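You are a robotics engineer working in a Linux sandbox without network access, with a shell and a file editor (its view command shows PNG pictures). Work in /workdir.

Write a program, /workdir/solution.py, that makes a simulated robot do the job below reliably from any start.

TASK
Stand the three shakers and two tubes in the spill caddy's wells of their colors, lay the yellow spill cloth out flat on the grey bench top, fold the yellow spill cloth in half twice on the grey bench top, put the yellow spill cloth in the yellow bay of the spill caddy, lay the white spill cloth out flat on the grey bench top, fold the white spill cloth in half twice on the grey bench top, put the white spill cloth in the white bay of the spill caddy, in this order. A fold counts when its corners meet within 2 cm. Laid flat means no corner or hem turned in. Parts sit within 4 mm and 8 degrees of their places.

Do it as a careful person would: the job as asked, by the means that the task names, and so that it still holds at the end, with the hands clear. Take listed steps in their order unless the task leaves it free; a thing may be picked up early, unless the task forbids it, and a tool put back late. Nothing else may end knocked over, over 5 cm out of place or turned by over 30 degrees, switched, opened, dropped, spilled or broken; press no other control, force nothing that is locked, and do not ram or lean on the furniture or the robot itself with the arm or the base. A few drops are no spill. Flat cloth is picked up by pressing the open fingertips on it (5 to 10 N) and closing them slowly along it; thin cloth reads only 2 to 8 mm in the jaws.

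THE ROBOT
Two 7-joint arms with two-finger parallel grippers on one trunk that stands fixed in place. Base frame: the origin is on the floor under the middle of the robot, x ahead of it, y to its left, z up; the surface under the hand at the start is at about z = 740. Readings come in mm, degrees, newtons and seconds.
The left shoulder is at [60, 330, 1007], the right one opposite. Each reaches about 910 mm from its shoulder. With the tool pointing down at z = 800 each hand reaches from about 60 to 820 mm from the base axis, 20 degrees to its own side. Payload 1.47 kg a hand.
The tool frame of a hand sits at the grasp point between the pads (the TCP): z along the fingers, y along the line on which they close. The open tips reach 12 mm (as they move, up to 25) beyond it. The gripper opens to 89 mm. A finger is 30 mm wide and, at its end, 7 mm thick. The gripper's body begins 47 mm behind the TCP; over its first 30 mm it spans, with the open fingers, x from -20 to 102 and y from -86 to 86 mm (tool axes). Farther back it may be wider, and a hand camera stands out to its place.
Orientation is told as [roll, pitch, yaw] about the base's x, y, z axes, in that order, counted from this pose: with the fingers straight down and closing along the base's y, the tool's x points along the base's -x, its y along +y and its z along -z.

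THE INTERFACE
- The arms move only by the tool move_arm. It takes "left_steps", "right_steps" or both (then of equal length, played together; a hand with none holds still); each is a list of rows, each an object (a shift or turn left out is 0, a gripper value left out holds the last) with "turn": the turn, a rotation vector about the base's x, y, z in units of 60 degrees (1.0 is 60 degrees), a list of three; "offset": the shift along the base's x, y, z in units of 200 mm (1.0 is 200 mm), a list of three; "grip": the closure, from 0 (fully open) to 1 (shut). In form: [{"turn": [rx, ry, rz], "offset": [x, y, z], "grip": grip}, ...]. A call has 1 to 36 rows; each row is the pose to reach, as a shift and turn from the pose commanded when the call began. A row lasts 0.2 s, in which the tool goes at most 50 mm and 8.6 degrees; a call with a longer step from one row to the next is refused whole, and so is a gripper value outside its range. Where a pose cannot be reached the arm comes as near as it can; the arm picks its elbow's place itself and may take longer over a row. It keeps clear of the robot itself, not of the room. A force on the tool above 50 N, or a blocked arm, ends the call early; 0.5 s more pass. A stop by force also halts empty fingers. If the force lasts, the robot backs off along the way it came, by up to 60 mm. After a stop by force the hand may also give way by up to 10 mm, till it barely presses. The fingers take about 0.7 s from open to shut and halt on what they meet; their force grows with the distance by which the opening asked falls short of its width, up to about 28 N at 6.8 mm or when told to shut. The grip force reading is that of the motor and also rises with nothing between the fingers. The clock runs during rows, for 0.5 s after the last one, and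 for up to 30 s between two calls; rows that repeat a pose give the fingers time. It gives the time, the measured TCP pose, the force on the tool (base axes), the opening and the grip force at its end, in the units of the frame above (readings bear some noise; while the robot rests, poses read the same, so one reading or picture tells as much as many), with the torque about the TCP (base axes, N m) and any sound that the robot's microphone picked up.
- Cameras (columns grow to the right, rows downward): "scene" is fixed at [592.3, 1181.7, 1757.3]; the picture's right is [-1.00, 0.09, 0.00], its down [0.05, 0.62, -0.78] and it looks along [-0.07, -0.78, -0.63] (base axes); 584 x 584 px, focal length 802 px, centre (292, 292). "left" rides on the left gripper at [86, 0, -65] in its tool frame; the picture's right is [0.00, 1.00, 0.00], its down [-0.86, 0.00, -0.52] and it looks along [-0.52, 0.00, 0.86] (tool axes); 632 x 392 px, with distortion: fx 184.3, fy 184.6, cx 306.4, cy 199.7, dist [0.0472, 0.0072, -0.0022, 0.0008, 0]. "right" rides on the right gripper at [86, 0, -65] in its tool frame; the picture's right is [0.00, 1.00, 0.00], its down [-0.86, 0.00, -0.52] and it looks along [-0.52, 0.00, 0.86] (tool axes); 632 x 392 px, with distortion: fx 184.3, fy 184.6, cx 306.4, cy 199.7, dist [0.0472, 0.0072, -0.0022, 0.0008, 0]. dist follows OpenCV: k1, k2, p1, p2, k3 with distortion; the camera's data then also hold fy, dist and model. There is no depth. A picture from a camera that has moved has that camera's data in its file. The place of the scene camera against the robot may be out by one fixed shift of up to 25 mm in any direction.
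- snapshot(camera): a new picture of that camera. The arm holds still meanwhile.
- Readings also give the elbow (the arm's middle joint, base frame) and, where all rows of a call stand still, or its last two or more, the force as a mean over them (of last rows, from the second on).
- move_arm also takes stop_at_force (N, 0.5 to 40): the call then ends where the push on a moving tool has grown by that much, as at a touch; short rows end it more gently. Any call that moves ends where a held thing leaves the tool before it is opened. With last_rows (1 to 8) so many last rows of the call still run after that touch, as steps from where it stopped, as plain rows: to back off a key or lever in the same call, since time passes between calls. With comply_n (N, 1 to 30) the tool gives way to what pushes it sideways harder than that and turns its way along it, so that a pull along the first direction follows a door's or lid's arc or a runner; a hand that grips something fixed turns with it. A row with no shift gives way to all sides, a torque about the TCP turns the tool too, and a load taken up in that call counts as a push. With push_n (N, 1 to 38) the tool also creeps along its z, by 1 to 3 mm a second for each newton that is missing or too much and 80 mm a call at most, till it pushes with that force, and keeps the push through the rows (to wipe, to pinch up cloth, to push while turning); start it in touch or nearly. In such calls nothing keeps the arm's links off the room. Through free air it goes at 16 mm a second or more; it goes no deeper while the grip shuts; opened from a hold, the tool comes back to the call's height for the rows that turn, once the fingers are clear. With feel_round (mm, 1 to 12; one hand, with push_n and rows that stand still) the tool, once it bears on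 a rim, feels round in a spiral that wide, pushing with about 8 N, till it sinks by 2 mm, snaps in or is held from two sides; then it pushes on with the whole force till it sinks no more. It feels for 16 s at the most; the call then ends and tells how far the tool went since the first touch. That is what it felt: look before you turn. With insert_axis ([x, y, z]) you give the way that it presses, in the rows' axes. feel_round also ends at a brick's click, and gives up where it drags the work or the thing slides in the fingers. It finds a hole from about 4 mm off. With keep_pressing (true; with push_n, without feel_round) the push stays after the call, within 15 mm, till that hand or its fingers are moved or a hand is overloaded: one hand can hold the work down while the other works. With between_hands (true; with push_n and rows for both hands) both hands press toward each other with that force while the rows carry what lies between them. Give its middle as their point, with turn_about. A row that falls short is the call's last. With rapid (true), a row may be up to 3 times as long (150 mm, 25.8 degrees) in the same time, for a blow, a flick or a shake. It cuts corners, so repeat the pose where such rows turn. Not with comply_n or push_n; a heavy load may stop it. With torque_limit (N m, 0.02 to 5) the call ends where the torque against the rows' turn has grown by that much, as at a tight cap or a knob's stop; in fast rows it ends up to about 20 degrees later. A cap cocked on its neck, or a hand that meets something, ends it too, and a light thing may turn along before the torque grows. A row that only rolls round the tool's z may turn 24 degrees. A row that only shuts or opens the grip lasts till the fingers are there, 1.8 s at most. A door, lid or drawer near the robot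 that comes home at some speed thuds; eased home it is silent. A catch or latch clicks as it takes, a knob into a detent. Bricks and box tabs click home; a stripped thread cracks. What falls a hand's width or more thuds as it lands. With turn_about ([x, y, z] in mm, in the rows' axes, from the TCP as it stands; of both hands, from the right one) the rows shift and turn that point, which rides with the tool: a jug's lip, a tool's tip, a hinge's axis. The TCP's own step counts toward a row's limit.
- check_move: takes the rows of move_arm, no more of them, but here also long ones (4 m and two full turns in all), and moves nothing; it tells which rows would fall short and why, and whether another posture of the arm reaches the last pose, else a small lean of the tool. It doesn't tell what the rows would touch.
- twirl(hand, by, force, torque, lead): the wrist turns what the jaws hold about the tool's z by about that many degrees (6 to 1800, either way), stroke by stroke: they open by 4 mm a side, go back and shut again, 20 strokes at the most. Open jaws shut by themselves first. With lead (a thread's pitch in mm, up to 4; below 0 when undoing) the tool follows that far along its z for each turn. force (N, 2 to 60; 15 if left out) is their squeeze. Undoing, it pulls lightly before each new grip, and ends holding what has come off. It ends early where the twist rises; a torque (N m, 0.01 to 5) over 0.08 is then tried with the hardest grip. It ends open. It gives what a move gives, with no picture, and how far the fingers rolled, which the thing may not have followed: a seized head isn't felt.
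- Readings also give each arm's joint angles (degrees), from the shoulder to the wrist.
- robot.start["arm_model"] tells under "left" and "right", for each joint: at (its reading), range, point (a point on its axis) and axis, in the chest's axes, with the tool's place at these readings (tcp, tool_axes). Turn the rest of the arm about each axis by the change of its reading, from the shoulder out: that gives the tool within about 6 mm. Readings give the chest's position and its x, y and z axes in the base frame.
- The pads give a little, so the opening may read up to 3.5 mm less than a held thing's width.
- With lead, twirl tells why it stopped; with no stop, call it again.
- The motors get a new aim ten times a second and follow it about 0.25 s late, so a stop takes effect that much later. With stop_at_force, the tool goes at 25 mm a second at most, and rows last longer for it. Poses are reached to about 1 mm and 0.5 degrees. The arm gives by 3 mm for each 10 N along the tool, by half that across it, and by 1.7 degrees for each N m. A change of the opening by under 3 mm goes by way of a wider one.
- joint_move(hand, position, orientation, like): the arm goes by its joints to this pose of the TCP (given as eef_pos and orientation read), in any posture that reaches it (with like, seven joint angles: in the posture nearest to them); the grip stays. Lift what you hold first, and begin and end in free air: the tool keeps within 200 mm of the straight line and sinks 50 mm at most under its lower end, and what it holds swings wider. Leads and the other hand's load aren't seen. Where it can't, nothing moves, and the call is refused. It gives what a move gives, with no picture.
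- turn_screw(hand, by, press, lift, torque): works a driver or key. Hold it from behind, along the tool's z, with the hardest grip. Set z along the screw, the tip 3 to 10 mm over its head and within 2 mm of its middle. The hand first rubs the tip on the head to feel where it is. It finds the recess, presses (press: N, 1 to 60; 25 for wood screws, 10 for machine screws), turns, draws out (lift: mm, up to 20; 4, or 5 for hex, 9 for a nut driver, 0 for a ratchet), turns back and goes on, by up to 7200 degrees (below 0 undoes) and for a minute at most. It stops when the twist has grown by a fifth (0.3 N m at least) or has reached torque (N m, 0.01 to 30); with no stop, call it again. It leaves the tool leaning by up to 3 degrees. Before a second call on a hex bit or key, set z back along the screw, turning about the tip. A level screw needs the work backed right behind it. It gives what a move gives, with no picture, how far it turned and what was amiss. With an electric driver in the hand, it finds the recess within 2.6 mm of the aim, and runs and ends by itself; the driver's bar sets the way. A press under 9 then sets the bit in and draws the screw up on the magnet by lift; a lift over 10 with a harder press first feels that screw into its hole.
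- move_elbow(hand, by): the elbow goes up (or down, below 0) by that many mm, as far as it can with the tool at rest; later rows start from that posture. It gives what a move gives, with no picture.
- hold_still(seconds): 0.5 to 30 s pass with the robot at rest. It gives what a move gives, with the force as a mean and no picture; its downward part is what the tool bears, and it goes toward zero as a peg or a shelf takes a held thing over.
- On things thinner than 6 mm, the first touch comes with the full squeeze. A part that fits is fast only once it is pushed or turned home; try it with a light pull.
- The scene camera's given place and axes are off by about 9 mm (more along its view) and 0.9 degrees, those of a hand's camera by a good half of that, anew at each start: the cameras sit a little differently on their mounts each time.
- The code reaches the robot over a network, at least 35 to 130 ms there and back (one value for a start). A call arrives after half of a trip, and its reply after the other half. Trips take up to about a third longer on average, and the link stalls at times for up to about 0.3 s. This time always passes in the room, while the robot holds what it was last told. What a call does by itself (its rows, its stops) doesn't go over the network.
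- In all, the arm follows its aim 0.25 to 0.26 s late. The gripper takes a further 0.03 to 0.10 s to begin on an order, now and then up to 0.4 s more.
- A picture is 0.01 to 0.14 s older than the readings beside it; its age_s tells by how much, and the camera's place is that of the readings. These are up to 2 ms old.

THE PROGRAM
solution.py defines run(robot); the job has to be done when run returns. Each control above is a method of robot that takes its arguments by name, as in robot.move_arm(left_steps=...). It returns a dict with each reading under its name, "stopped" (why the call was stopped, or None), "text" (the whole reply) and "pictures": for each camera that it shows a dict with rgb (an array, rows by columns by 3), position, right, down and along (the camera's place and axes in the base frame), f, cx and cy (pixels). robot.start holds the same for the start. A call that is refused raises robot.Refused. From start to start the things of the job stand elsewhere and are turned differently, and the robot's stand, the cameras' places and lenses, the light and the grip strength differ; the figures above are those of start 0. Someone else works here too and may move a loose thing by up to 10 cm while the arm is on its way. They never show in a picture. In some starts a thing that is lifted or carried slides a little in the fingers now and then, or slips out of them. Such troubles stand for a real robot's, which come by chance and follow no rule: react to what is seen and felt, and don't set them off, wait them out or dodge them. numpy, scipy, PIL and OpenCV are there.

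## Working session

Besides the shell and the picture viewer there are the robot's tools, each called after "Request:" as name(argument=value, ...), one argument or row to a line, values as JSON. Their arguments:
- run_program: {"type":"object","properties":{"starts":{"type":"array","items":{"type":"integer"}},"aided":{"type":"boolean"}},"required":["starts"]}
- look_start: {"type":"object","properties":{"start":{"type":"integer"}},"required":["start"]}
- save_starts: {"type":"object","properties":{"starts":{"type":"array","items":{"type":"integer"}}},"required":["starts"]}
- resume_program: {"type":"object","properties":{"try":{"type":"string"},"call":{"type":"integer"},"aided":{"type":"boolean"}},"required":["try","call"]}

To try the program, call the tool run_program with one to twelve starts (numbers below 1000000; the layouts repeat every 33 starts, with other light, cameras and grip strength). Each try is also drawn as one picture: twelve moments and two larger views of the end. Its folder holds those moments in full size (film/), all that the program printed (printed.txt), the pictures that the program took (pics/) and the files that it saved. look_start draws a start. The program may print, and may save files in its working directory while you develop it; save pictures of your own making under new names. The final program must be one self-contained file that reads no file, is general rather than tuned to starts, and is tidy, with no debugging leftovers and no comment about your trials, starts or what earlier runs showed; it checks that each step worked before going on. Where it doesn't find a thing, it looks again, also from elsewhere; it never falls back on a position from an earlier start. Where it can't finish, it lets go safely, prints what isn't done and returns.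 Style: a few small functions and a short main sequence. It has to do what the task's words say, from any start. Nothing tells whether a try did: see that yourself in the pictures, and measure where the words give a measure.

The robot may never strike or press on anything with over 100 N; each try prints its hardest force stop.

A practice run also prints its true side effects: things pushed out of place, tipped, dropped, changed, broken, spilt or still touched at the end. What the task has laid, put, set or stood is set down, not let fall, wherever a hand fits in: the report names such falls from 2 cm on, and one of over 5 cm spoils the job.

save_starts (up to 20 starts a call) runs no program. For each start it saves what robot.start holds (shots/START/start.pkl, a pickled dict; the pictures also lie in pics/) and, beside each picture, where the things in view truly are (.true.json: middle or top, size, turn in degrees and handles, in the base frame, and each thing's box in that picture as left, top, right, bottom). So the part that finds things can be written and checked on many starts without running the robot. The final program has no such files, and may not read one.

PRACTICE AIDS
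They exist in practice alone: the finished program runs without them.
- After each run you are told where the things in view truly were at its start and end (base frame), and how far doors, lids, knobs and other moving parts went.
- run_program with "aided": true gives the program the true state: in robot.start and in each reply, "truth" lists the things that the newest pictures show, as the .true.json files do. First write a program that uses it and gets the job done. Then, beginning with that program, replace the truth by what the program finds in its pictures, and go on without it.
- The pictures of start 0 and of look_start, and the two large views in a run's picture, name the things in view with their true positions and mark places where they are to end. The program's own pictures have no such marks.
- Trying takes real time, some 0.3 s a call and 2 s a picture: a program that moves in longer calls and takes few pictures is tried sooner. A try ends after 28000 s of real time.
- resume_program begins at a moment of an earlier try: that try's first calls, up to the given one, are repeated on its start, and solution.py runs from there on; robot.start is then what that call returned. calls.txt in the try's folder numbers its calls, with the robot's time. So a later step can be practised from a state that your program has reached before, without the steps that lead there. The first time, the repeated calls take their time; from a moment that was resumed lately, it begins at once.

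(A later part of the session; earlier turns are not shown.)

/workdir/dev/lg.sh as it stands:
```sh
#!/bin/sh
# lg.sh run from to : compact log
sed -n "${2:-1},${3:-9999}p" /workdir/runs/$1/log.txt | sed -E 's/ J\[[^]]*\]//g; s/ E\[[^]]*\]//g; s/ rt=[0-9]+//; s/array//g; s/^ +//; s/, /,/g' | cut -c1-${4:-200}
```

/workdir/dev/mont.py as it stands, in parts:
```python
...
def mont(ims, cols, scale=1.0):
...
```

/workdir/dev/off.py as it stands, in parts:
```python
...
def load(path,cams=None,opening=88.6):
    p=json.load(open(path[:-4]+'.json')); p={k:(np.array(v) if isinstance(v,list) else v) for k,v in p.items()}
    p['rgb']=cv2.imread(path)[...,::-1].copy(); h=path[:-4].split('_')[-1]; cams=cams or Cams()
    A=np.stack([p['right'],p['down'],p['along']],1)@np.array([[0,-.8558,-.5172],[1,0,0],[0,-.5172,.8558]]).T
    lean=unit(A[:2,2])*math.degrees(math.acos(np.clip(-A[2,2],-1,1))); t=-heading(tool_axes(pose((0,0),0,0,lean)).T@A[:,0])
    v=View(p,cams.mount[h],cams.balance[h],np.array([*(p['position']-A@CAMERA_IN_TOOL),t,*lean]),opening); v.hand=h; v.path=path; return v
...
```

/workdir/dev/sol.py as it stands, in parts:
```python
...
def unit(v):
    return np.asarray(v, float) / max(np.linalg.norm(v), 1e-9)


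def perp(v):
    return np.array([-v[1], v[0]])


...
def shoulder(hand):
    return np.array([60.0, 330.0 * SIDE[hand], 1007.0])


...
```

```bash
cd /workdir; sed -n 78,104p runs/015_start121/log.txt | sed -E 's/ rt=[0-9]+//; s/array//g; s/^ +//; s/, /,/g' | grep -v "stops so far\|hardest" | cut -c1-260; echo; sed -n 172,178p runs/015_start121/log.txt | sed -E 's/ rt=[0-9]+//; s/array//g; s/^ +//; s/, /,/g' | grep -v "stops so far\|hardest" | cut -c1-260;  echo; sed -n 316,349p runs/015_start118/log.txt | sed -E 's/ rt=[0-9]+//; s/array//g; s/^ +//; s/, /,/g' | grep -v "stops so far\|hardest" | cut -c1-300
```

```text
#61 t=110.4   R15 [524.1,185.8,886.3] [0.0,14.6,-132.0] F[-0.5,0.5,0.2] w88.7 g0.0 J[44,38,6,81,-5,46,3] E[217,-171,1206]
#62 snap pics/080_right.png
seen green [528.5 188. ] [48.  10.  11.1]
#63 t=111.6   R3 [527.4,187.7,878.2] [0.0,14.6,-132.0] F[0.0,-0.7,0.6] w49.9 g0.0 J[44,39,6,81,-5,46,3] E[220,-171,1201]
#64 t=115.1  {'stop_at_force': 5} R7 [528.4,188.3,804.8] [0.0,14.6,-132.0] F[0.3,-0.3,-0.1] w49.9 g0.0 J[44,46,5,83,-6,37,3] E[232,-158,1170]
#65 t=116.5   R2 [528.6,188.4,805.2] [0.0,14.7,-132.0] F[-0.5,-0.8,0.2] w23.8 g28.2 J[44,46,5,83,-6,37,3] E[232,-158,1170]
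#66 t=118.2   R6 [527.2,188.0,950.1] [0.0,14.7,-132.1] F[0.1,-0.1,-0.1] w23.8 g28.0 J[43,36,7,75,-5,55,2] E[213,-180,1213]
#67 t=123.6   R24 [308.4,-258.4,949.7] [-0.1,14.5,64.3] F[0.0,0.1,-0.3] w23.8 g28.3 J[36,-33,-11,148,-15,77,149] E[-26,-409,1278]
#68 t=124.7   R3 [299.7,-277.1,949.7] [-0.3,15.1,57.3] F[0.4,0.2,0.1] w23.8 g27.7 J[34,-35,-11,149,-15,79,152] E[-37,-408,1278]
#69 snap pics/089_right.png
well green [ 299.3 -277.1] -0.16011230176543056 [ 470.6 -298.1  115.2]
#70 t=125.6   R1 [299.6,-277.6,942.3] [-0.3,15.1,57.3] F[0.3,0.2,-0.2] w23.8 g28.0 J[33,-35,-11,150,-15,78,152] E[-37,-406,1276]
#71 t=131.9  {'stop_at_force': 4} R12 [298.9,-277.6,809.6] [0.0,14.8,57.4] F[0.2,0.8,2.1] w23.8 g28.4 J[32,-18,-14,163,-18,48,155] E[31,-363,1302]
TEXT stopped in row 12 (right hand): the force on the tool changed by as much as was asked; the commanded pose now lies on the row's line,as far along as the tool got
#72 t=133.0   R1 [299.0,-276.5,809.2] [0.0,14.9,57.4] F[0.3,0.4,0.6] w49.8 g0.1 J[32,-18,-14,163,-18,48,156] E[30,-365,1302]
#73 t=134.8   R6 [298.5,-276.5,950.0] [-0.1,14.7,57.3] F[0.3,-0.1,0.0] w49.8 g0.0 J[32,-36,-10,149,-14,79,152] E[-44,-410,1275]
#74 snap pics/095_right.png
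transfer ('orange',False) {'orange': ([762.1,163.8])} ('left',([762.1,163.8,820. ,-13.3, 14.6, -3.5]),([470. , 10. ,820. ,-38. , 11.8, -9.2]))
#75 t=139.7   R17 [325.9,-357.2,999.1] [6.4,1.9,133.9] F[0.6,0.2,-0.1] w49.8 g0.1 J[42,-48,-31,144,-27,86,70] E[-62,-477,1234]
TEXT the right forearm leant on something,up to 90 N
TEXT stopped in row 13 (right hand): the arm was blocked (forearm on something outside); the commanded pose is now the measured one
#76 t=143.5   L16 [762.8,163.5,887.4] [-0.3,15.0,166.8] F[0.2,0.0,0.3] w88.8 g0.0 J[24,45,-16,71,14,51,-7] E[287,244,1178]
#77 snap pics/099_left.png

zone [402. 118.]
#100 t=191.8   R9 [370.0,-366.1,1018.2] [0.2,0.1,-177.5] F[-0.3,-0.6,0.3] w67.5 g0.0 J[46,-45,-38,137,-26,82,18] E[-43,-480,1245]
TEXT the right forearm leant on something,up to 16 N
TEXT stopped in row 9 (right hand): the arm was blocked; the commanded pose is now the measured one
#101 t=194.5   L10 [655.9,416.1,1036.1] [-0.1,13.9,-171.8] F[-0.4,-0.6,-0.5] w89.1 g0.1 J[20,15,-32,93,10,60,-6] E[184,316,1278]

#241 t=493.2  {'stop_at_force': 5} L4 [375.1,131.4,767.4] [0.1,-0.3,-178.0] F[-0.2,-0.2,2.6] w50.3 g0.0 J[24,6,8,149,-2,25,35] E[133,292,1294] R4 [568.8,94.7,769.4] [0.2,-0.1,156.4] F[-0.1,-0.8,2.1] w50.6 g0.5 J[-117,-58,144,72,35,61,46] E[210,-101,1126]
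TEXT stopped in row 4 (right hand): the force on the tool changed by as much as was asked; the commanded pose now lies on the row's line,as far along as the tool got
#242 t=496.0  {'push_n': 7} L6 [376.1,131.2,768.5] [0.5,0.0,-178.4] F[-1.0,0.8,9.5] w5.5 g13.9 J[24,6,8,149,-1,25,34] E[133,287,1296] R6 [569.5,94.2,771.0] [-0.2,0.2,156.3] F[1.3,-0.3,6.4] w7.5 g15.9 J[-117,-58,143,72,35,61,46] E[212,-102,1128]
PINCH 50.0 7 [5.5,7.5]
#243 t=500.2   L21 [325.3,183.2,998.4] [-0.7,-0.1,98.7] F[-0.4,0.3,0.8] w5.3 g12.8 J[36,-35,-6,143,-4,72,-49] E[-38,407,1278] R21 [341.7,1.7,995.0] [-0.1,-0.6,96.1] F[0.3,0.8,-0.1] w0.1 g18.2 J[-66,17,121,121,-15,68,146] E[124,-364,1298]
TEXT stopped in row 19 (right hand): the held thing left the tool; the commanded pose is now the measured one
#244 t=502.3   L7 [344.9,184.1,997.5] [-0.4,-0.2,98.8] F[0.1,0.5,0.4] w50.6 g0.0 J[36,-31,-7,140,-4,70,-50] E[-22,399,1287] R7 [362.3,1.4,994.4] [0.0,-0.4,96.2] F[-0.4,0.2,0.4] w49.9 g0.0 J[-64,13,116,118,-12,68,141] E[121,-347,1297]
#245 t=503.5   L3 [345.0,183.8,1042.8] [0.1,0.2,98.7] F[-0.2,0.3,0.0] w50.6 g0.0 J[36,-32,-7,133,-3,78,-51] E[-26,398,1283] R3 [363.3,1.7,1039.8] [0.0,-0.2,96.2] F[-0.1,-0.2,-0.2] w49.9 g0.1 J[-64,14,118,111,-13,76,142] E[125,-351,1297]
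#246 t=506.3   L11 [341.1,401.1,1031.4] [0.6,0.1,-179.8] F[0.2,-0.2,0.5] w50.6 g0.1 J[4,-39,-14,139,-8,79,-5] E[-82,352,1265]
#247 t=510.9   R20 [428.6,41.0,1035.1] [0.1,14.2,-134.5] F[-0.5,0.6,-0.1] w88.9 g0.1 J[-40,34,102,110,-40,67,28] E[212,-389,1257]
#248 snap pics/292_right.png
SEE 9 white lay 1 [337.9 199.7] side 138.5 box 207.0 134.0 [(104,1.1),(95,1.8),(75,1.1),(59,1.9),(74,1.6),(109,1.8),(120,2.0)]
#249 t=515.6   L20 [405.2,253.0,879.1] [-0.2,-0.2,-117.6] F[-0.3,0.5,0.1] w50.6 g0.1 J[-2,-15,14,148,5,47,71] E[34,316,1304] R20 [310.4,158.1,878.9] [-0.2,0.0,99.8] F[0.4,-0.2,-0.3] w50.0 g0.0 J[18,30,53,105,-28,59,162] E[213,-240,1246]
#250 t=517.2   L5 [405.6,252.7,787.8] [-0.2,-0.2,-117.6] F[0.1,-0.1,0.6] w50.6 g0.1 J[-3,-1,16,152,1,28,74] E[107,317,1301] R5 [308.4,160.9,788.6] [-0.3,0.0,99.8] F[-0.3,-0.1,1.1] w50.0 g0.1 J[23,39,45,107,-37,49,167] E[240,-213,1214]
#251 t=518.8  {'stop_at_force': 5} L4 [406.2,254.2,772.4] [-0.1,-0.2,-117.6] F[0.1,0.0,0.5] w50.6 g0.0 J[-3,3,15,153,-1,25,76] E[125,321,1298] R4 [309.0,161.4,778.1] [-0.7,-0.1,100.0] F[-1.5,1.2,3.4] w50.0 g0.5 J[24,40,44,108,-38,48,168] E[244,-212,1209]
TEXT stopped in row 4 (right hand): the force on the tool changed by as much as was asked; the commanded pose now lies on the row's line,as far along as the tool got
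#252 t=522.0  {'push_n': 7} L6 [408.0,254.0,770.7] [0.4,-0.2,-117.5] F[-1.4,-0.7,8.8] w6.8 g18.5 J[-3,3,15,153,-1,24,76] E[127,319,1297] R6 [310.7,161.1,777.9] [-0.6,-0.1,99.4] F[0.3,-0.1,7.5] w8.4 g21.7 J[24,40,44,107,-37,48,168] E[243,-210,1209]
PINCH 50.0 7 [6.8,8.4]
#253 t=525.3   L14 [319.8,156.8,1006.2] [-0.3,-0.1,-89.9] F[-0.7,0.1,-0.7] w5.1 g14.5 J[2,-37,26,140,16,75,108] E[-77,312,1269] R14 [319.3,22.6,1007.8] [0.5,-0.1,90.5] F[-0.6,0.3,-0.3] w5.7 g15.4 J[-4,-13,53,118,11,70,134] E[26,-284,1299]
#254 t=526.7  {'stop_at_force': 1.5} L20 [319.9,161.8,1006.2] [-0.3,-0.1,-90.0] F[-0.4,0.4,-1.0] w5.1 g15.2 J[1,-37,25,140,15,75,108] E[-80,312,1271] R20 [320.1,17.0,1007.2] [0.5,-0.1,90.5] F[0.8,-0.6,-0.1] w5.5 g15.5 J[-4,-14,52,119,12,70,133] E[26,-286,1302]
TEXT stopped in row 4 (left hand): the force on the tool changed by as much as was asked; the commanded pose now lies on the row's line,as far along as the tool got
taut 134.56229639284356 132.8001381214811 [-0.4  0.4 -1. ] [ 0.8 -0.6 -0.1] [1. 0.] {'left': ([406.5,253.9,767.7, 62.4, -0.1, -0.1]),'right': ([309.5,160.6,767.7,-80.3,  0.1,  0.1])}
#255 t=531.0   L19 [610.7,155.3,775.8] [0.0,-0.3,-90.1] F[-0.6,0.2,3.5] w5.6 g15.7 J[-1,37,21,101,-18,45,119] E[271,318,1214] R19 [609.9,22.9,774.4] [0.0,0.0,90.1] F[-0.9,0.2,2.2] w5.5 g15.4 J[9,55,35,76,-33,59,140] E[317,-254,1141]
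#256 t=533.0   L7 [630.1,154.8,772.4] [0.1,0.1,-90.3] F[0.0,0.9,-0.1] w50.1 g0.1 J[0,40,20,96,-18,47,118] E[287,312,1199] R7 [630.2,23.5,772.5] [0.2,0.0,89.8] F[0.7,-0.1,0.2] w50.5 g0.5 J[11,59,34,68,-32,62,137] E[326,-248,1118]
#257 t=535.0   L7 [629.7,156.6,921.0] [0.1,0.1,-90.2] F[0.1,0.9,0.6] w50.1 g0.1 J[-2,28,24,89,-13,65,114] E[239,317,1242] R7 [631.9,23.0,919.2] [0.0,0.0,89.9] F[-0.8,-0.1,0.4] w50.5 g0.1 J[12,50,37,58,-28,80,134] E[302,-244,1162]
#258 t=538.0   L12 [338.7,401.1,1028.5] [0.1,0.0,179.9] F[0.3,-0.5,-0.3] w50.1 g0.0 J[-17,-38,2,140,2,78,-16] E[-74,286,1272]
#259 t=542.7   R21 [428.3,42.7,1037.2] [0.1,14.1,-134.8] F[0.0,-0.7,0.6] w88.7 g0.1 J[-43,24,100,111,-30,62,21] E[177,-372,1277]
#260 snap pics/305_right.png
SEE 10 white lay 1 [564.  45.] side 161.6 box 259.0 151.8 [(84,0.2),(54,4.7),(89,0.3),(100,0.7)]
#261 t=545.4   R11 [366.7,-257.0,1031.4] [-2.4,4.3,-165.5] F[-0.9,-0.3,-0.1] w88.7 g0.0 J[-100,60,136,136,-38,89,37] E[57,-567,1187]
TEXT the right forearm leant on something,up to 23 N
TEXT stopped in row 9 (right hand): the arm was blocked (forearm on something outside); the commanded pose is now the measured one
#262 t=548.5   L13 [524.1,99.8,878.2] [-0.1,0.1,155.8] F[0.7,0.7,0.4] w50.1 g0.1 J[2,16,26,114,-9,52,9] E[188,302,1276]
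```

```bash
cd /workdir; python3 - <<'E'
import cv2,sys,glob; sys.path.insert(0,'dev'); from mont import mont
ims=[cv2.imread(f'shots/{s}/pics/000_scene.png') for s in (22,19,9)]
cv2.imwrite('dev/view/a.png',mont(ims,3,1.0))
E
ls runs/015_start121/film | head -20; python3 - <<'E'
import json,glob
for s in (22,19,9,0,5):
    names={}
    for c in ('scene','left','right'):
        for t in json.load(open(f'/workdir/shots/{s}/pics/000_{c}.true.json'))['things']: names[t['name']]=t
    print(s,[(n,t.get('middle',t.get('top'))) for n,t in names.items() if not any(k in n for k in ('shaker','tube','cloth','bay','caddy'))])
E
python3 -c "
import pickle;d=pickle.load(open('/workdir/shots/22/start.pkl','rb'))
for j in d['arm_model']['right']['joints'] if isinstance(d['arm_model']['right'],dict) and 'joints' in d['arm_model']['right'] else [d['arm_model']['right']]: print(j)"
```

```text
00_0s.png
01_37s.png
02_73s.png
03_110s.png
04_161s.png
05_225s.png
06_281s.png
07_403s.png
08_557s.png
09_690s.png
10_813s.png
11_936s.png
22 [('grey bench top', [599.0, 2.0, 740.0])]
19 [('grey bench top', [649.0, -48.0, 740.0])]
9 [('grey bench top', [599.0, -198.0, 740.0])]
0 [('grey bench top', [599.0, -98.0, 740.0])]
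5 [('grey bench top', [599.0, -98.0, 740.0]), ('folded teal scrub top', None)]
{'at': [46.19, -14.01, -7.51, 113.5, -1.85, 80.38, -140.77], 'range': [[-175.0, 175.0], [-116.0, 118.0], [-175.0, 175.0], [-3.0, 181.0], [-175.0, 175.0], [-95.0, 178.0], [-175.0, 175.0]], 'point': [[60.0, -330.0, 0.0], [60.0, -330.0, 0.0], [10.9, -381.2, 284.3], [50.8, -349.5, 296.9], [324.1, -129.7, 316.1], [324.1, -129.7, 316.1], [383.0, -81.7, 219.1]], 'axis': [[0.0, 0.0, 1.0], [-0.7217, 0.6922, 0.0], [-0.1675, -0.1747, 0.9703], [-0.6277, 0.7778, 0.0316], [0.7639, 0.6234, -0.1669], [-0.6322, 0.7748, -0.0001], [0.0003, 0.0, -1.0]], 'slides': [False, False, False, False, False, False, False], 'tcp': [383.0, -81.7, 69.3], 'tool_axes': [[-1.0, 0.0003, -0.0003], [0.0003, 1.0, 0.0], [0.0003, 0.0, -1.0]]}
```

View /workdir/dev/view/a.png

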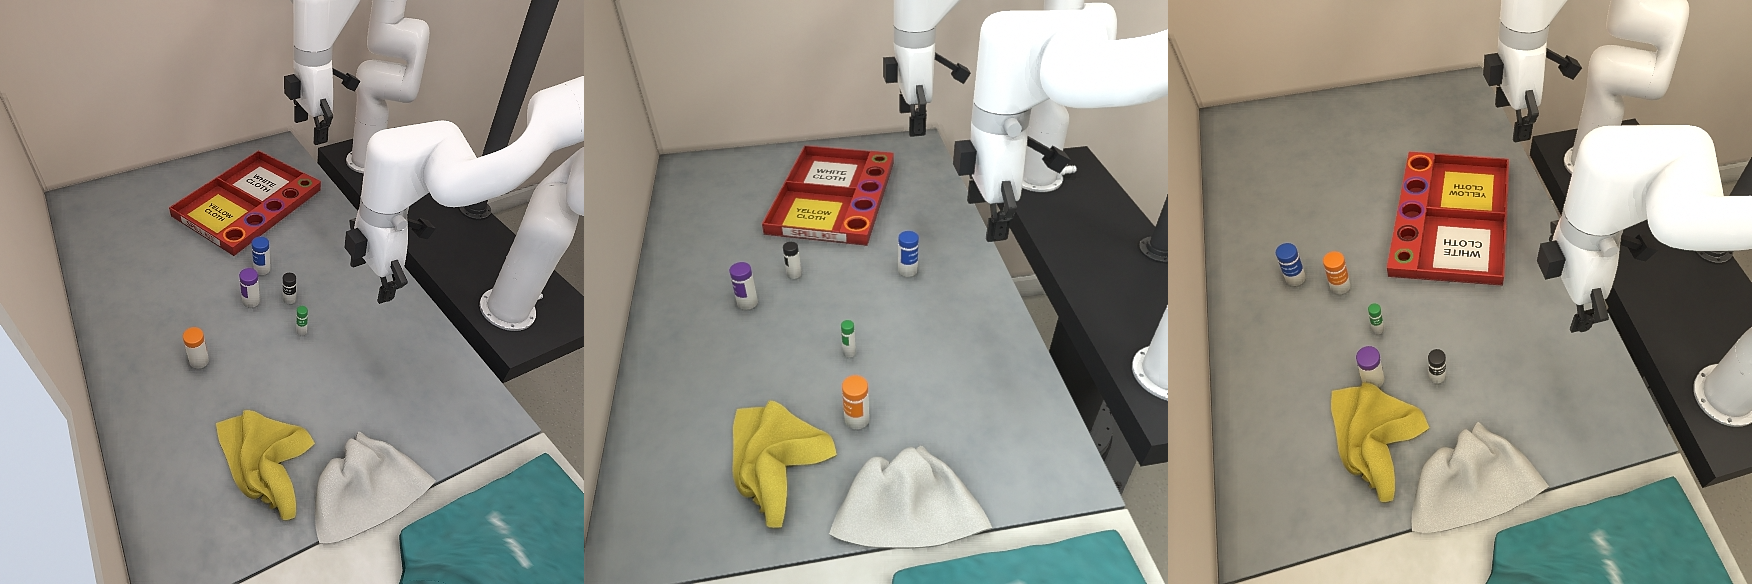

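```bash
cd /workdir
python3 - <<'E'
import glob,cv2,sys; sys.path.insert(0,'dev'); from mont import mont
def tag(f):
    i=cv2.imread(f); cv2.putText(i,f.split('start')[1][:3],(2,275),0,.6,(255,0,0),2); return i
cv2.imwrite('dev/view/a.png',mont([tag(f) for f in sorted(glob.glob('runs/015_start*/s_*closefold1*'))],8,.72))
ims=[]
for s in (113,116,118,122,123,117):
    g=[f for f in sorted(glob.glob(f'runs/015_start{s}/s_*')) if 'close' in f and 'fold1' not in f or 'bay' in f]
    r=[tag(f) for f in g][:7]; ims+=r+[r[0]*0]*(7-len(r))
cv2.imwrite('dev/view/b.png',mont(ims,7,.8))
E
for s in $(seq 112 123); do echo -n "$s "; awk '/^MOVE|^FOLD/{m=$2} /^split/{sp=$0} /^PINCH/{if(m){printf "%s %s %s | ",m,$4,substr(sp,8)}; m=""}' runs/015_start$s/log.txt | tr -d '[]'; echo; done
```

```text
112 fold_a 9.9 0.21, 0.01, 0.0 | end 6.6 -0.19, -0.04, 0.01 | crease 10.2 -0.02, -0.15, -0.05 | fold_b 6.6 -0.18, 0.0, 0.0 | crease 9.9 0.05, -0.13, 0.04 | hem 14.6 -0.13, 0.19, 0.02 | 
113 fold_a 12.2 0.17, 0.03, 0.01 | end 8.9 -0.16, -0.01, 0.02 | crease 9.0 -0.06, -0.19, 0.02 | fold_a 14.4 0.24, 0.03, 0.01 | crease 12.1 0.02, -0.22, -0.06 | hem 8.9 -0.04, 0.19, 0.09 | 
114 fold_a 14.1 0.25, 0.02, 0.05 | crease 10.9 -0.03, -0.15, -0.04 | hem 9.9 0.02, 0.19, 0.03 | fold_a 14.1 0.21, 0.05, 0.05 | hem 9.2 -0.01, 0.21, 0.0 | loop 8.4 0.21, -0.02, 0.09 | 
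115 fold_b 10.5 -0.15, -0.01, 0.03 | crease 9.5 0.01, -0.18, -0.05 | hem 7.9 -0.05, 0.19, 0.0 | fold_a 6.2 0.15, 0.05, 0.02 | 
116 fold_a 7.0 0.23, 0.04, 0.07 | hem 9.5 0.01, 0.18, 0.03 | loop 11.0 0.17, -0.06, 0.06 | fold_a 15.2 0.16, 0.07, 0.07 | loop 18.4 0.06, 0.01, 0.04 | end 8.5 -0.22, 0.03, -0.08 | 
117 fold_c 9.9  | hem 8.2 -0.22, 0.02, -0.05 | loop 14.8 -0.03, -0.16, -0.03 | fold_b 8.6 -0.16, -0.01, 0.0 | 
118 fold_a 7.0 0.23, 0.0, 0.05 | loop 11.9 0.17, 0.03, 0.07 | end 8.6 -0.2, 0.01, -0.06 | fold_a 8.9 0.24, 0.04, 0.04 | end 6.4 -0.16, 0.01, -0.05 | crease 14.9 -0.06, -0.18, 0.0 | 
119 fold_a 7.6 0.14, 0.03, 0.04 | loop 15.8 0.17, 0.02, 0.03 | end 7.5 -0.17, 0.03, -0.05 | fold_c 7.9 -0.19, 0.06, -0.08 | end 7.3 -0.03, 0.19, 0.0 | crease 9.1 0.17, 0.0, 0.01 | 
120 fold_a 9.6 0.2, 0.02, 0.05 | end 7.0 -0.2, 0.0, 0.01 | crease 9.7 0.03, -0.14, -0.03 | fold_a 4.2 0.14, -0.03, 0.07 | crease 11.8 -0.05, -0.18, 0.0 | hem 7.8 0.03, 0.16, 0.05 | 
121 fold_b 14.6 -0.17, -0.03, 0.0 | end 7.1 0.05, -0.03, 0.03 | crease 7.6 0.12, -0.14, -0.02 | fold_a 14.6 0.23, 0.02, 0.06 | crease 12.0 -0.04, -0.14, 0.01 | hem 7.4 0.03, 0.19, -0.01 | 
122 fold_a 7.1 0.2, 0.07, 0.01 | crease 13.3 -0.03, -0.16, 0.02 | hem 10.0 0.0, 0.18, 0.01 | fold_b 7.1 -0.21, 0.01, -0.04 | hem 8.1 -0.08, 0.24, 0.01 | 
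123 fold_c 6.2  | crease 7.5 -0.02, 0.16, 0.04 | fold_a 9.6 0.21, -0.03, 0.06 | hem 9.0 -0.05, 0.16, 0.02 | loop 9.4 0.13, 0.04, 0.04 | 
```

View /workdir/dev/view/a.png

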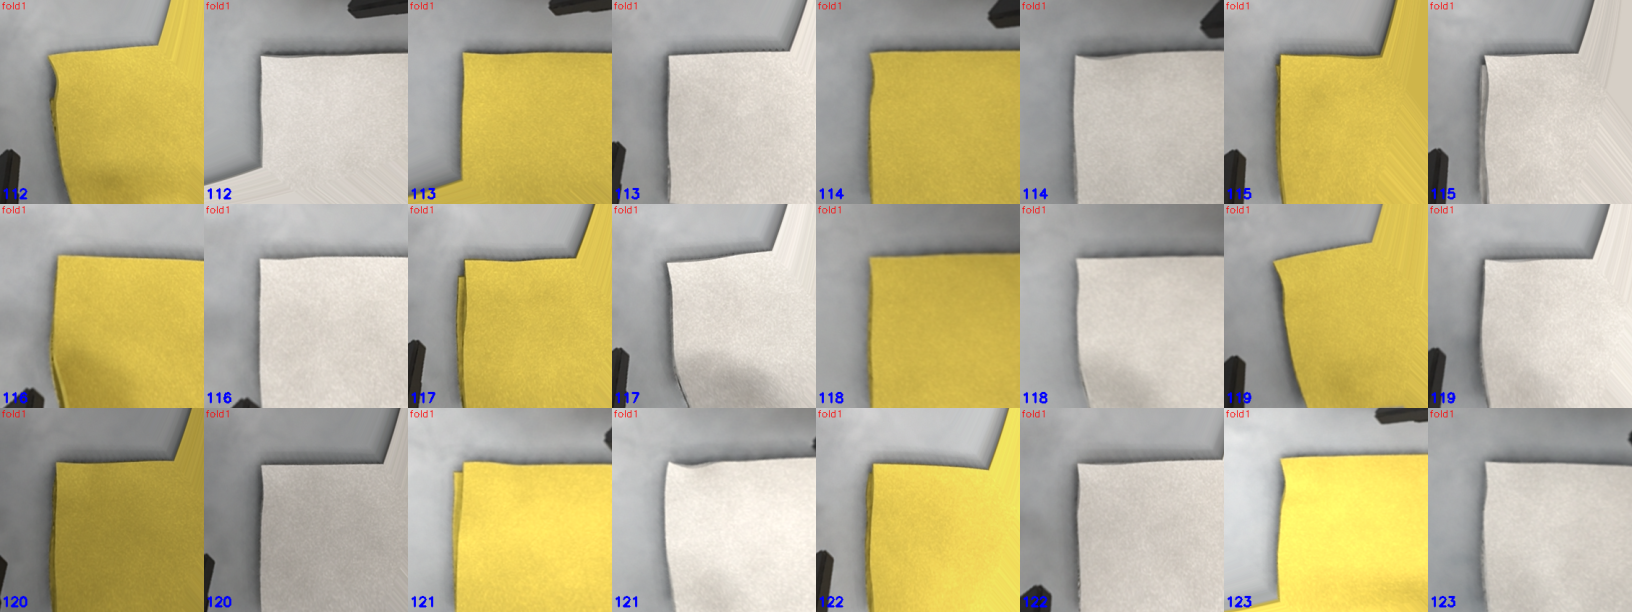

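View /workdir/dev/view/b.png

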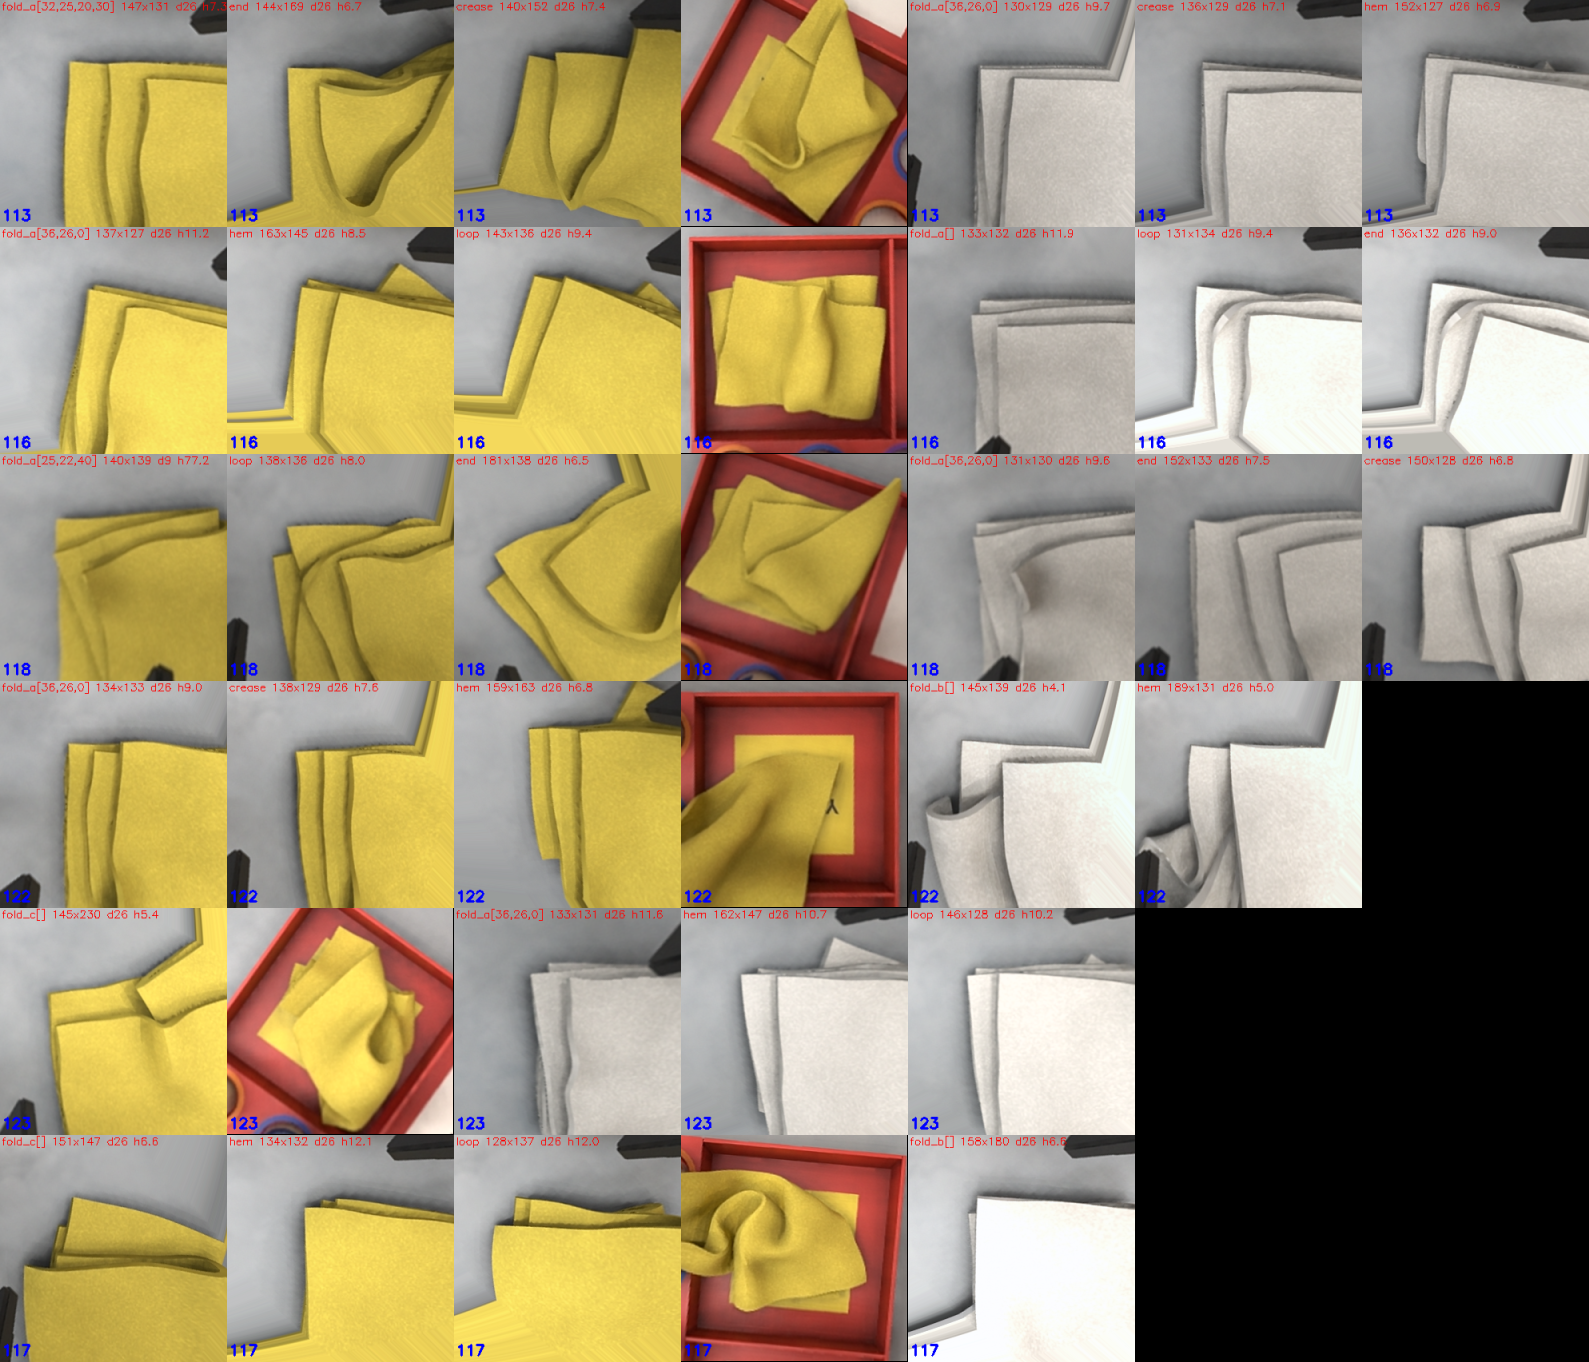

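```bash
cd /workdir
for s in $(seq 112 123); do echo -n "$s "; awk '/^PINCH/{p=p" "$2"/"$3":"$4$5} /^taut/{t=sprintf(" T%d>%d",$2,$3)} /^SEE/{for(i=1;i<=NF;i++) if($i=="side") a=$(i+1); if($4=="lay"||$4=="drag"||$4=="slide") printf "%s%s%s=%d |",substr($4,1,1),p,t,a; p="";t=""}' runs/015_start$s/log.txt | sed 's/50.0\///g'; echo; done; grep -h -A1 -B7 "SEE 4 yellow fold1\|SEE 7 yellow fold1" runs/015_start123/log.txt | head -0; n=$(grep -n -m1 "^FLAT" runs/015_start119/log.txt | cut -d: -f1); sh dev/lg.sh 015_start119 $((n-1)) $((n+12)) 190
```

```text
112 s 7:[4.1]=218 |l 7:[5.6,7.2] T204>196=237 |s 7:[17.9]=165 |l 7:[3.9,11.0] T199>192=241 |
113 s 7:[6.9]=217 |l 4:[6.1,0.0] 64.0/7:[6.1,4.2] T203>199=243 |s 7:[12.2]=167 |l 4:[4.1,6.4] T195>191=243 |l 4:[4.2,4.5] T200>193=243 |
114 s 7:[4.2]=217 |l 7:[0.0,4.0] 64.0/10:[16.4,4.0] T197>197=206 |l 7:[5.4,6.8] T207>198=225 |l 7:[12.6,13.5] T209>199=226 |l 7:[6.3,8.0] T202>204=243 |s 7:[8.9]=168 |l 7:[5.0,6.6] T194>198=242 |
115 s 7:[7.7]=173 |l 7:[20.2,6.6] T188>189=176 |l 7:[7.3,3.5] T166>162=239 |l 7:[4.2,4.6] T198>189=243 |s 7:[10.8]=167 |l 7:[5.0,4.5] T197>193=225 |l 7:[5.7,5.2] T198>190=241 |l 7:[4.3,6.4]=244 |
116 s 7:[4.1]=241 |l 4:[6.3,4.0] T199>190=243 |l 4:[6.5,4.4] T207>206=241 |s 7:[6.8]=164 |l 4:[6.6,2.9] T199>202=221 |l 4:[5.3,6.8] T200>187=241 |
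117 s 7:[7.8]=164 |l 7:[9.6,7.4] T208>218=169 |l 7:[9.9,6.7] T163>191=238 |l 7:[5.4,5.0] T203>192=240 |s 7:[9.8]=117 |l 7:[0.9,18.1] 64.0/10:[0.0,13.3]=161 |l 7:[6.5,6.9] T187>194=240 |
118 s 7:[4.0]=220 |l 7:[5.1,5.0] T202>193=242 |s 7:[20.6]=162 |l 7:[5.5,7.5]=138 |l 7:[6.8,8.4] T134>132=161 |d 7:[4.8]=181 |l 7:[3.9,7.6] T171>178=238 |l 7:[5.4,5.0] T205>195=241 |
119 s 7:[0.1] 64.0/10:[11.9]=220 |l 4:[6.7,6.4] T203>196=242 |l 4:[5.0,4.8] T206>196=241 |l 4:[6.3,4.9] T205>196=240 |l 4:[6.6,4.8] T200>193=241 |l 4:[4.5,6.9] T202>196=239 |s 7:[15.5]=168 |l 4:[7.2,6.0] T195>196=239 |l 4:[7.2,7.9] T198>191=242 |
120 s 7:[6.2]=198 |l 7:[5.0,6.7] T198>206=244 |s 7:[0.0] 64.0/10:[0.0]=151 |s 7:[13.8]=173 |l 7:[4.7,4.6] T194>187=238 |l 7:[4.4,4.2] T198>190=242 |
121 s 7:[3.9]=170 |l 7:[14.5,0.0] 64.0/10:[14.5,8.5] T180>178=167 |l 7:[12.5,6.7] T198>218=166 |d 7:[6.2]=165 |l 7:[8.0,3.5] T173>173=235 |l 7:[6.6,4.5] T198>190=242 |l 7:[5.9,7.0] T194>186=223 |l 7:[4.3,4.8] T206>196=240 |s 7:[12.1]=166 |l 7:[3.4,6.1] T194>195=243 |
122 s 7:[5.3]=170 |l 4:[12.3,0.2] 64.0/7:[12.3,8.5] T175>174=157 |l 4:[8.5,8.6] T193>208=167 |d 7:[3.9]=150 |l 4:[7.2,8.7] T161>179=157 |l 4:[5.6,8.0] T167>193=196 |l 4:[5.2,5.9] T200>196=241 |l 4:[4.3,5.8] T201>193=243 |s 7:[12.1]=167 |l 4:[6.3,4.5] T194>202=242 |
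123 s 7:[7.2]=221 |l 7:[6.2,5.4] T205>195=239 |l 7:[6.4,8.0] T204>195=239 |l 7:[6.3,4.6] T204>197=242 |s 7:[14.5]=166 |l 7:[3.4,6.6] T196>193=239 |l 7:[5.8,7.4] T201>195=243 |l 7:[4.6,5.1] T205>198=244 |
SEE 6 yellow lay 2 [480.9 -67.5] side 239.7 box 248.6 243.2 [(92,0.3),(97,0.9),(101,0.8),(89,0.3)]
FLAT
#181 t=393.4   L20 [479.7,14.6,878.7] [0.1,0.0,-91.8] F[0.1,0.0,-0.2] w49.7 g0.0 R20 [473.6,-160.5,877.1] [0.1,0.0,88.1] F[-0.3,0.0,0.7] w50.1 g0.0
#182 t=395.1   L5 [480.1,14.5,789.2] [0.1,0.0,-91.9] F[0.0,-0.1,-0.2] w49.7 g0.0 R5 [472.4,-161.4,788.8] [0.1,0.0,88.1] F[0.3,0.4,-0.2] w50.1 g0.0
#183 t=396.6  {'stop_at_force': 5} L4 [479.2,14.5,767.7] [0.2,0.0,-91.9] F[-0.2,-1.0,1.8] w49.7 g0.4 R4 [472.5,-161.3,768.1] [0.1,0.0,88.2] F[0.5,-1.1,0.4] w50.1 g0.1
#184 t=403.6  {'push_n': 7} L6 [480.4,13.6,768.8] [0.3,-0.1,-92.0] F[1.1,-1.3,5.7] w5.7 g14.0 R6 [473.6,-161.1,768.5] [-0.3,0.0,88.1] F[-0.4,0.7,7.6] w7.9 g4.2
PINCH 50.0 7 [5.7,7.9]
#185 t=407.2   L15 [590.6,18.0,899.7] [-0.4,0.1,-90.1] F[0.7,0.1,-0.1] w5.5 g13.6 R15 [590.8,-157.7,901.6] [0.5,0.1,90.0] F[-0.1,0.4,-0.5] w7.2 g3.1
#186 t=411.0   L16 [360.4,19.0,776.0] [-0.1,0.1,-90.1] F[0.3,-0.7,1.5] w5.5 g13.6 R16 [360.2,-156.3,776.2] [0.3,0.1,90.0] F[0.4,0.8,1.4] w7.2 g3.4
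#187 t=412.2   L1 [360.7,20.2,774.8] [-0.1,0.1,-90.1] F[-0.2,-0.4,0.3] w36.2 g0.1 R1 [361.0,-156.7,776.4] [0.4,0.1,90.0] F[-0.4,0.6,-0.3] w35.9 g0.1
#188 t=414.2   L6 [361.3,18.2,917.5] [-0.1,0.0,-90.1] F[-0.4,0.4,0.0] w36.2 g0.1 R6 [361.5,-157.6,919.0] [0.1,0.0,90.0] F[0.3,0.4,-1.0] w35.9 g0.1
#189 t=417.4   L12 [339.1,400.1,1027.4] [-0.2,0.2,-179.8] F[0.3,-0.1,0.3] w36.2 g0.1
#190 t=421.8   R19 [361.2,-110.4,1034.0] [0.4,14.2,-143.9] F[-0.9,0.8,-0.6] w88.8 g0.1
#191 snap pics/230_right.png
```

```bash
cd /workdir; python3 - <<'E'
import glob,cv2,sys,re,numpy as np; sys.path.insert(0,'dev'); from mont import mont
ims=[]
for s in range(112,124):
    L=[l for l in open(f'runs/015_start{s}/log.txt') if l.startswith('SEE')]
    for k,l in enumerate(L):
        if ' fold1 ' in l and (float(l.split('box')[1].split()[1])>130 or s in(117,122,123)):
            for j in (k-1,k):
                i=cv2.imread(glob.glob(f'runs/015_start{s}/o_{j:02d}*')[0]); cv2.putText(i,str(s),(2,20),0,.6,(255,255,255),2); ims.append(i)
cv2.imwrite('dev/view/a.png',mont(ims,6,.8))
# elbow statistics
sys.path.insert(0,'dev'); from sol import *
for s in range(112,124):
    txt=open(f'runs/015_start{s}/log.txt').read(); wall=float(re.search(r'bench \[ *([-\d.]+) +([-\d.]+)',txt)[2])
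    R=re.findall(r'R\d+ \[([^]]*)\] \[[^]]*\] F\[[^]]*\] w\S+ g\S+ J\[([^]]*)\] E\[([^]]*)\]',txt); P_,J,E_=(np.array([[float(x) for x in r[k].split(',')] for r in R]) for k in range(3))
    off=np.array([perp(unit((p-shoulder(RIGHT))[:2]))@(e-shoulder(RIGHT))[:2] for p,e in zip(P_,E_)])
    print(s,'wall',wall,'min elbow y',E_[:,1].min(),'off pct',np.percentile(off,[1,10,50,90,99]).round(),'J3 max',abs(J[:,2]).max())
E
```

```text
112 wall -686.0 min elbow y -565.0 off pct [-127.  -44.   20.   66.   86.] J3 max 55.0
113 wall -778.0 min elbow y -579.0 off pct [-238.  -77.   67.  157.  270.] J3 max 157.0
114 wall -694.0 min elbow y -523.0 off pct [-213. -134.    2.   51.   81.] J3 max 74.0
115 wall -870.0 min elbow y -442.0 off pct [-91. -55.  -5.  34. 119.] J3 max 66.0
116 wall -742.0 min elbow y -546.0 off pct [-185.  -52.   -3.   63.  133.] J3 max 102.0
117 wall -734.0 min elbow y -536.0 off pct [-89. -19.  11.  41.  87.] J3 max 42.0
118 wall -638.0 min elbow y -567.0 off pct [-197.  -58.    3.  110.  177.] J3 max 153.0
119 wall -882.0 min elbow y -492.0 off pct [-132.  -92.  127.  262.  294.] J3 max 134.0
120 wall -734.0 min elbow y -556.0 off pct [-138. -104.   46.   94.  142.] J3 max 156.0
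121 wall -582.0 min elbow y -497.0 off pct [-150.  -28.   17.   73.   95.] J3 max 168.0
122 wall -746.0 min elbow y -482.0 off pct [-83. -43.   1.  33.  60.] J3 max 36.0
123 wall -770.0 min elbow y -625.0 off pct [-278. -196.  -21.   74.  154.] J3 max 137.0
```

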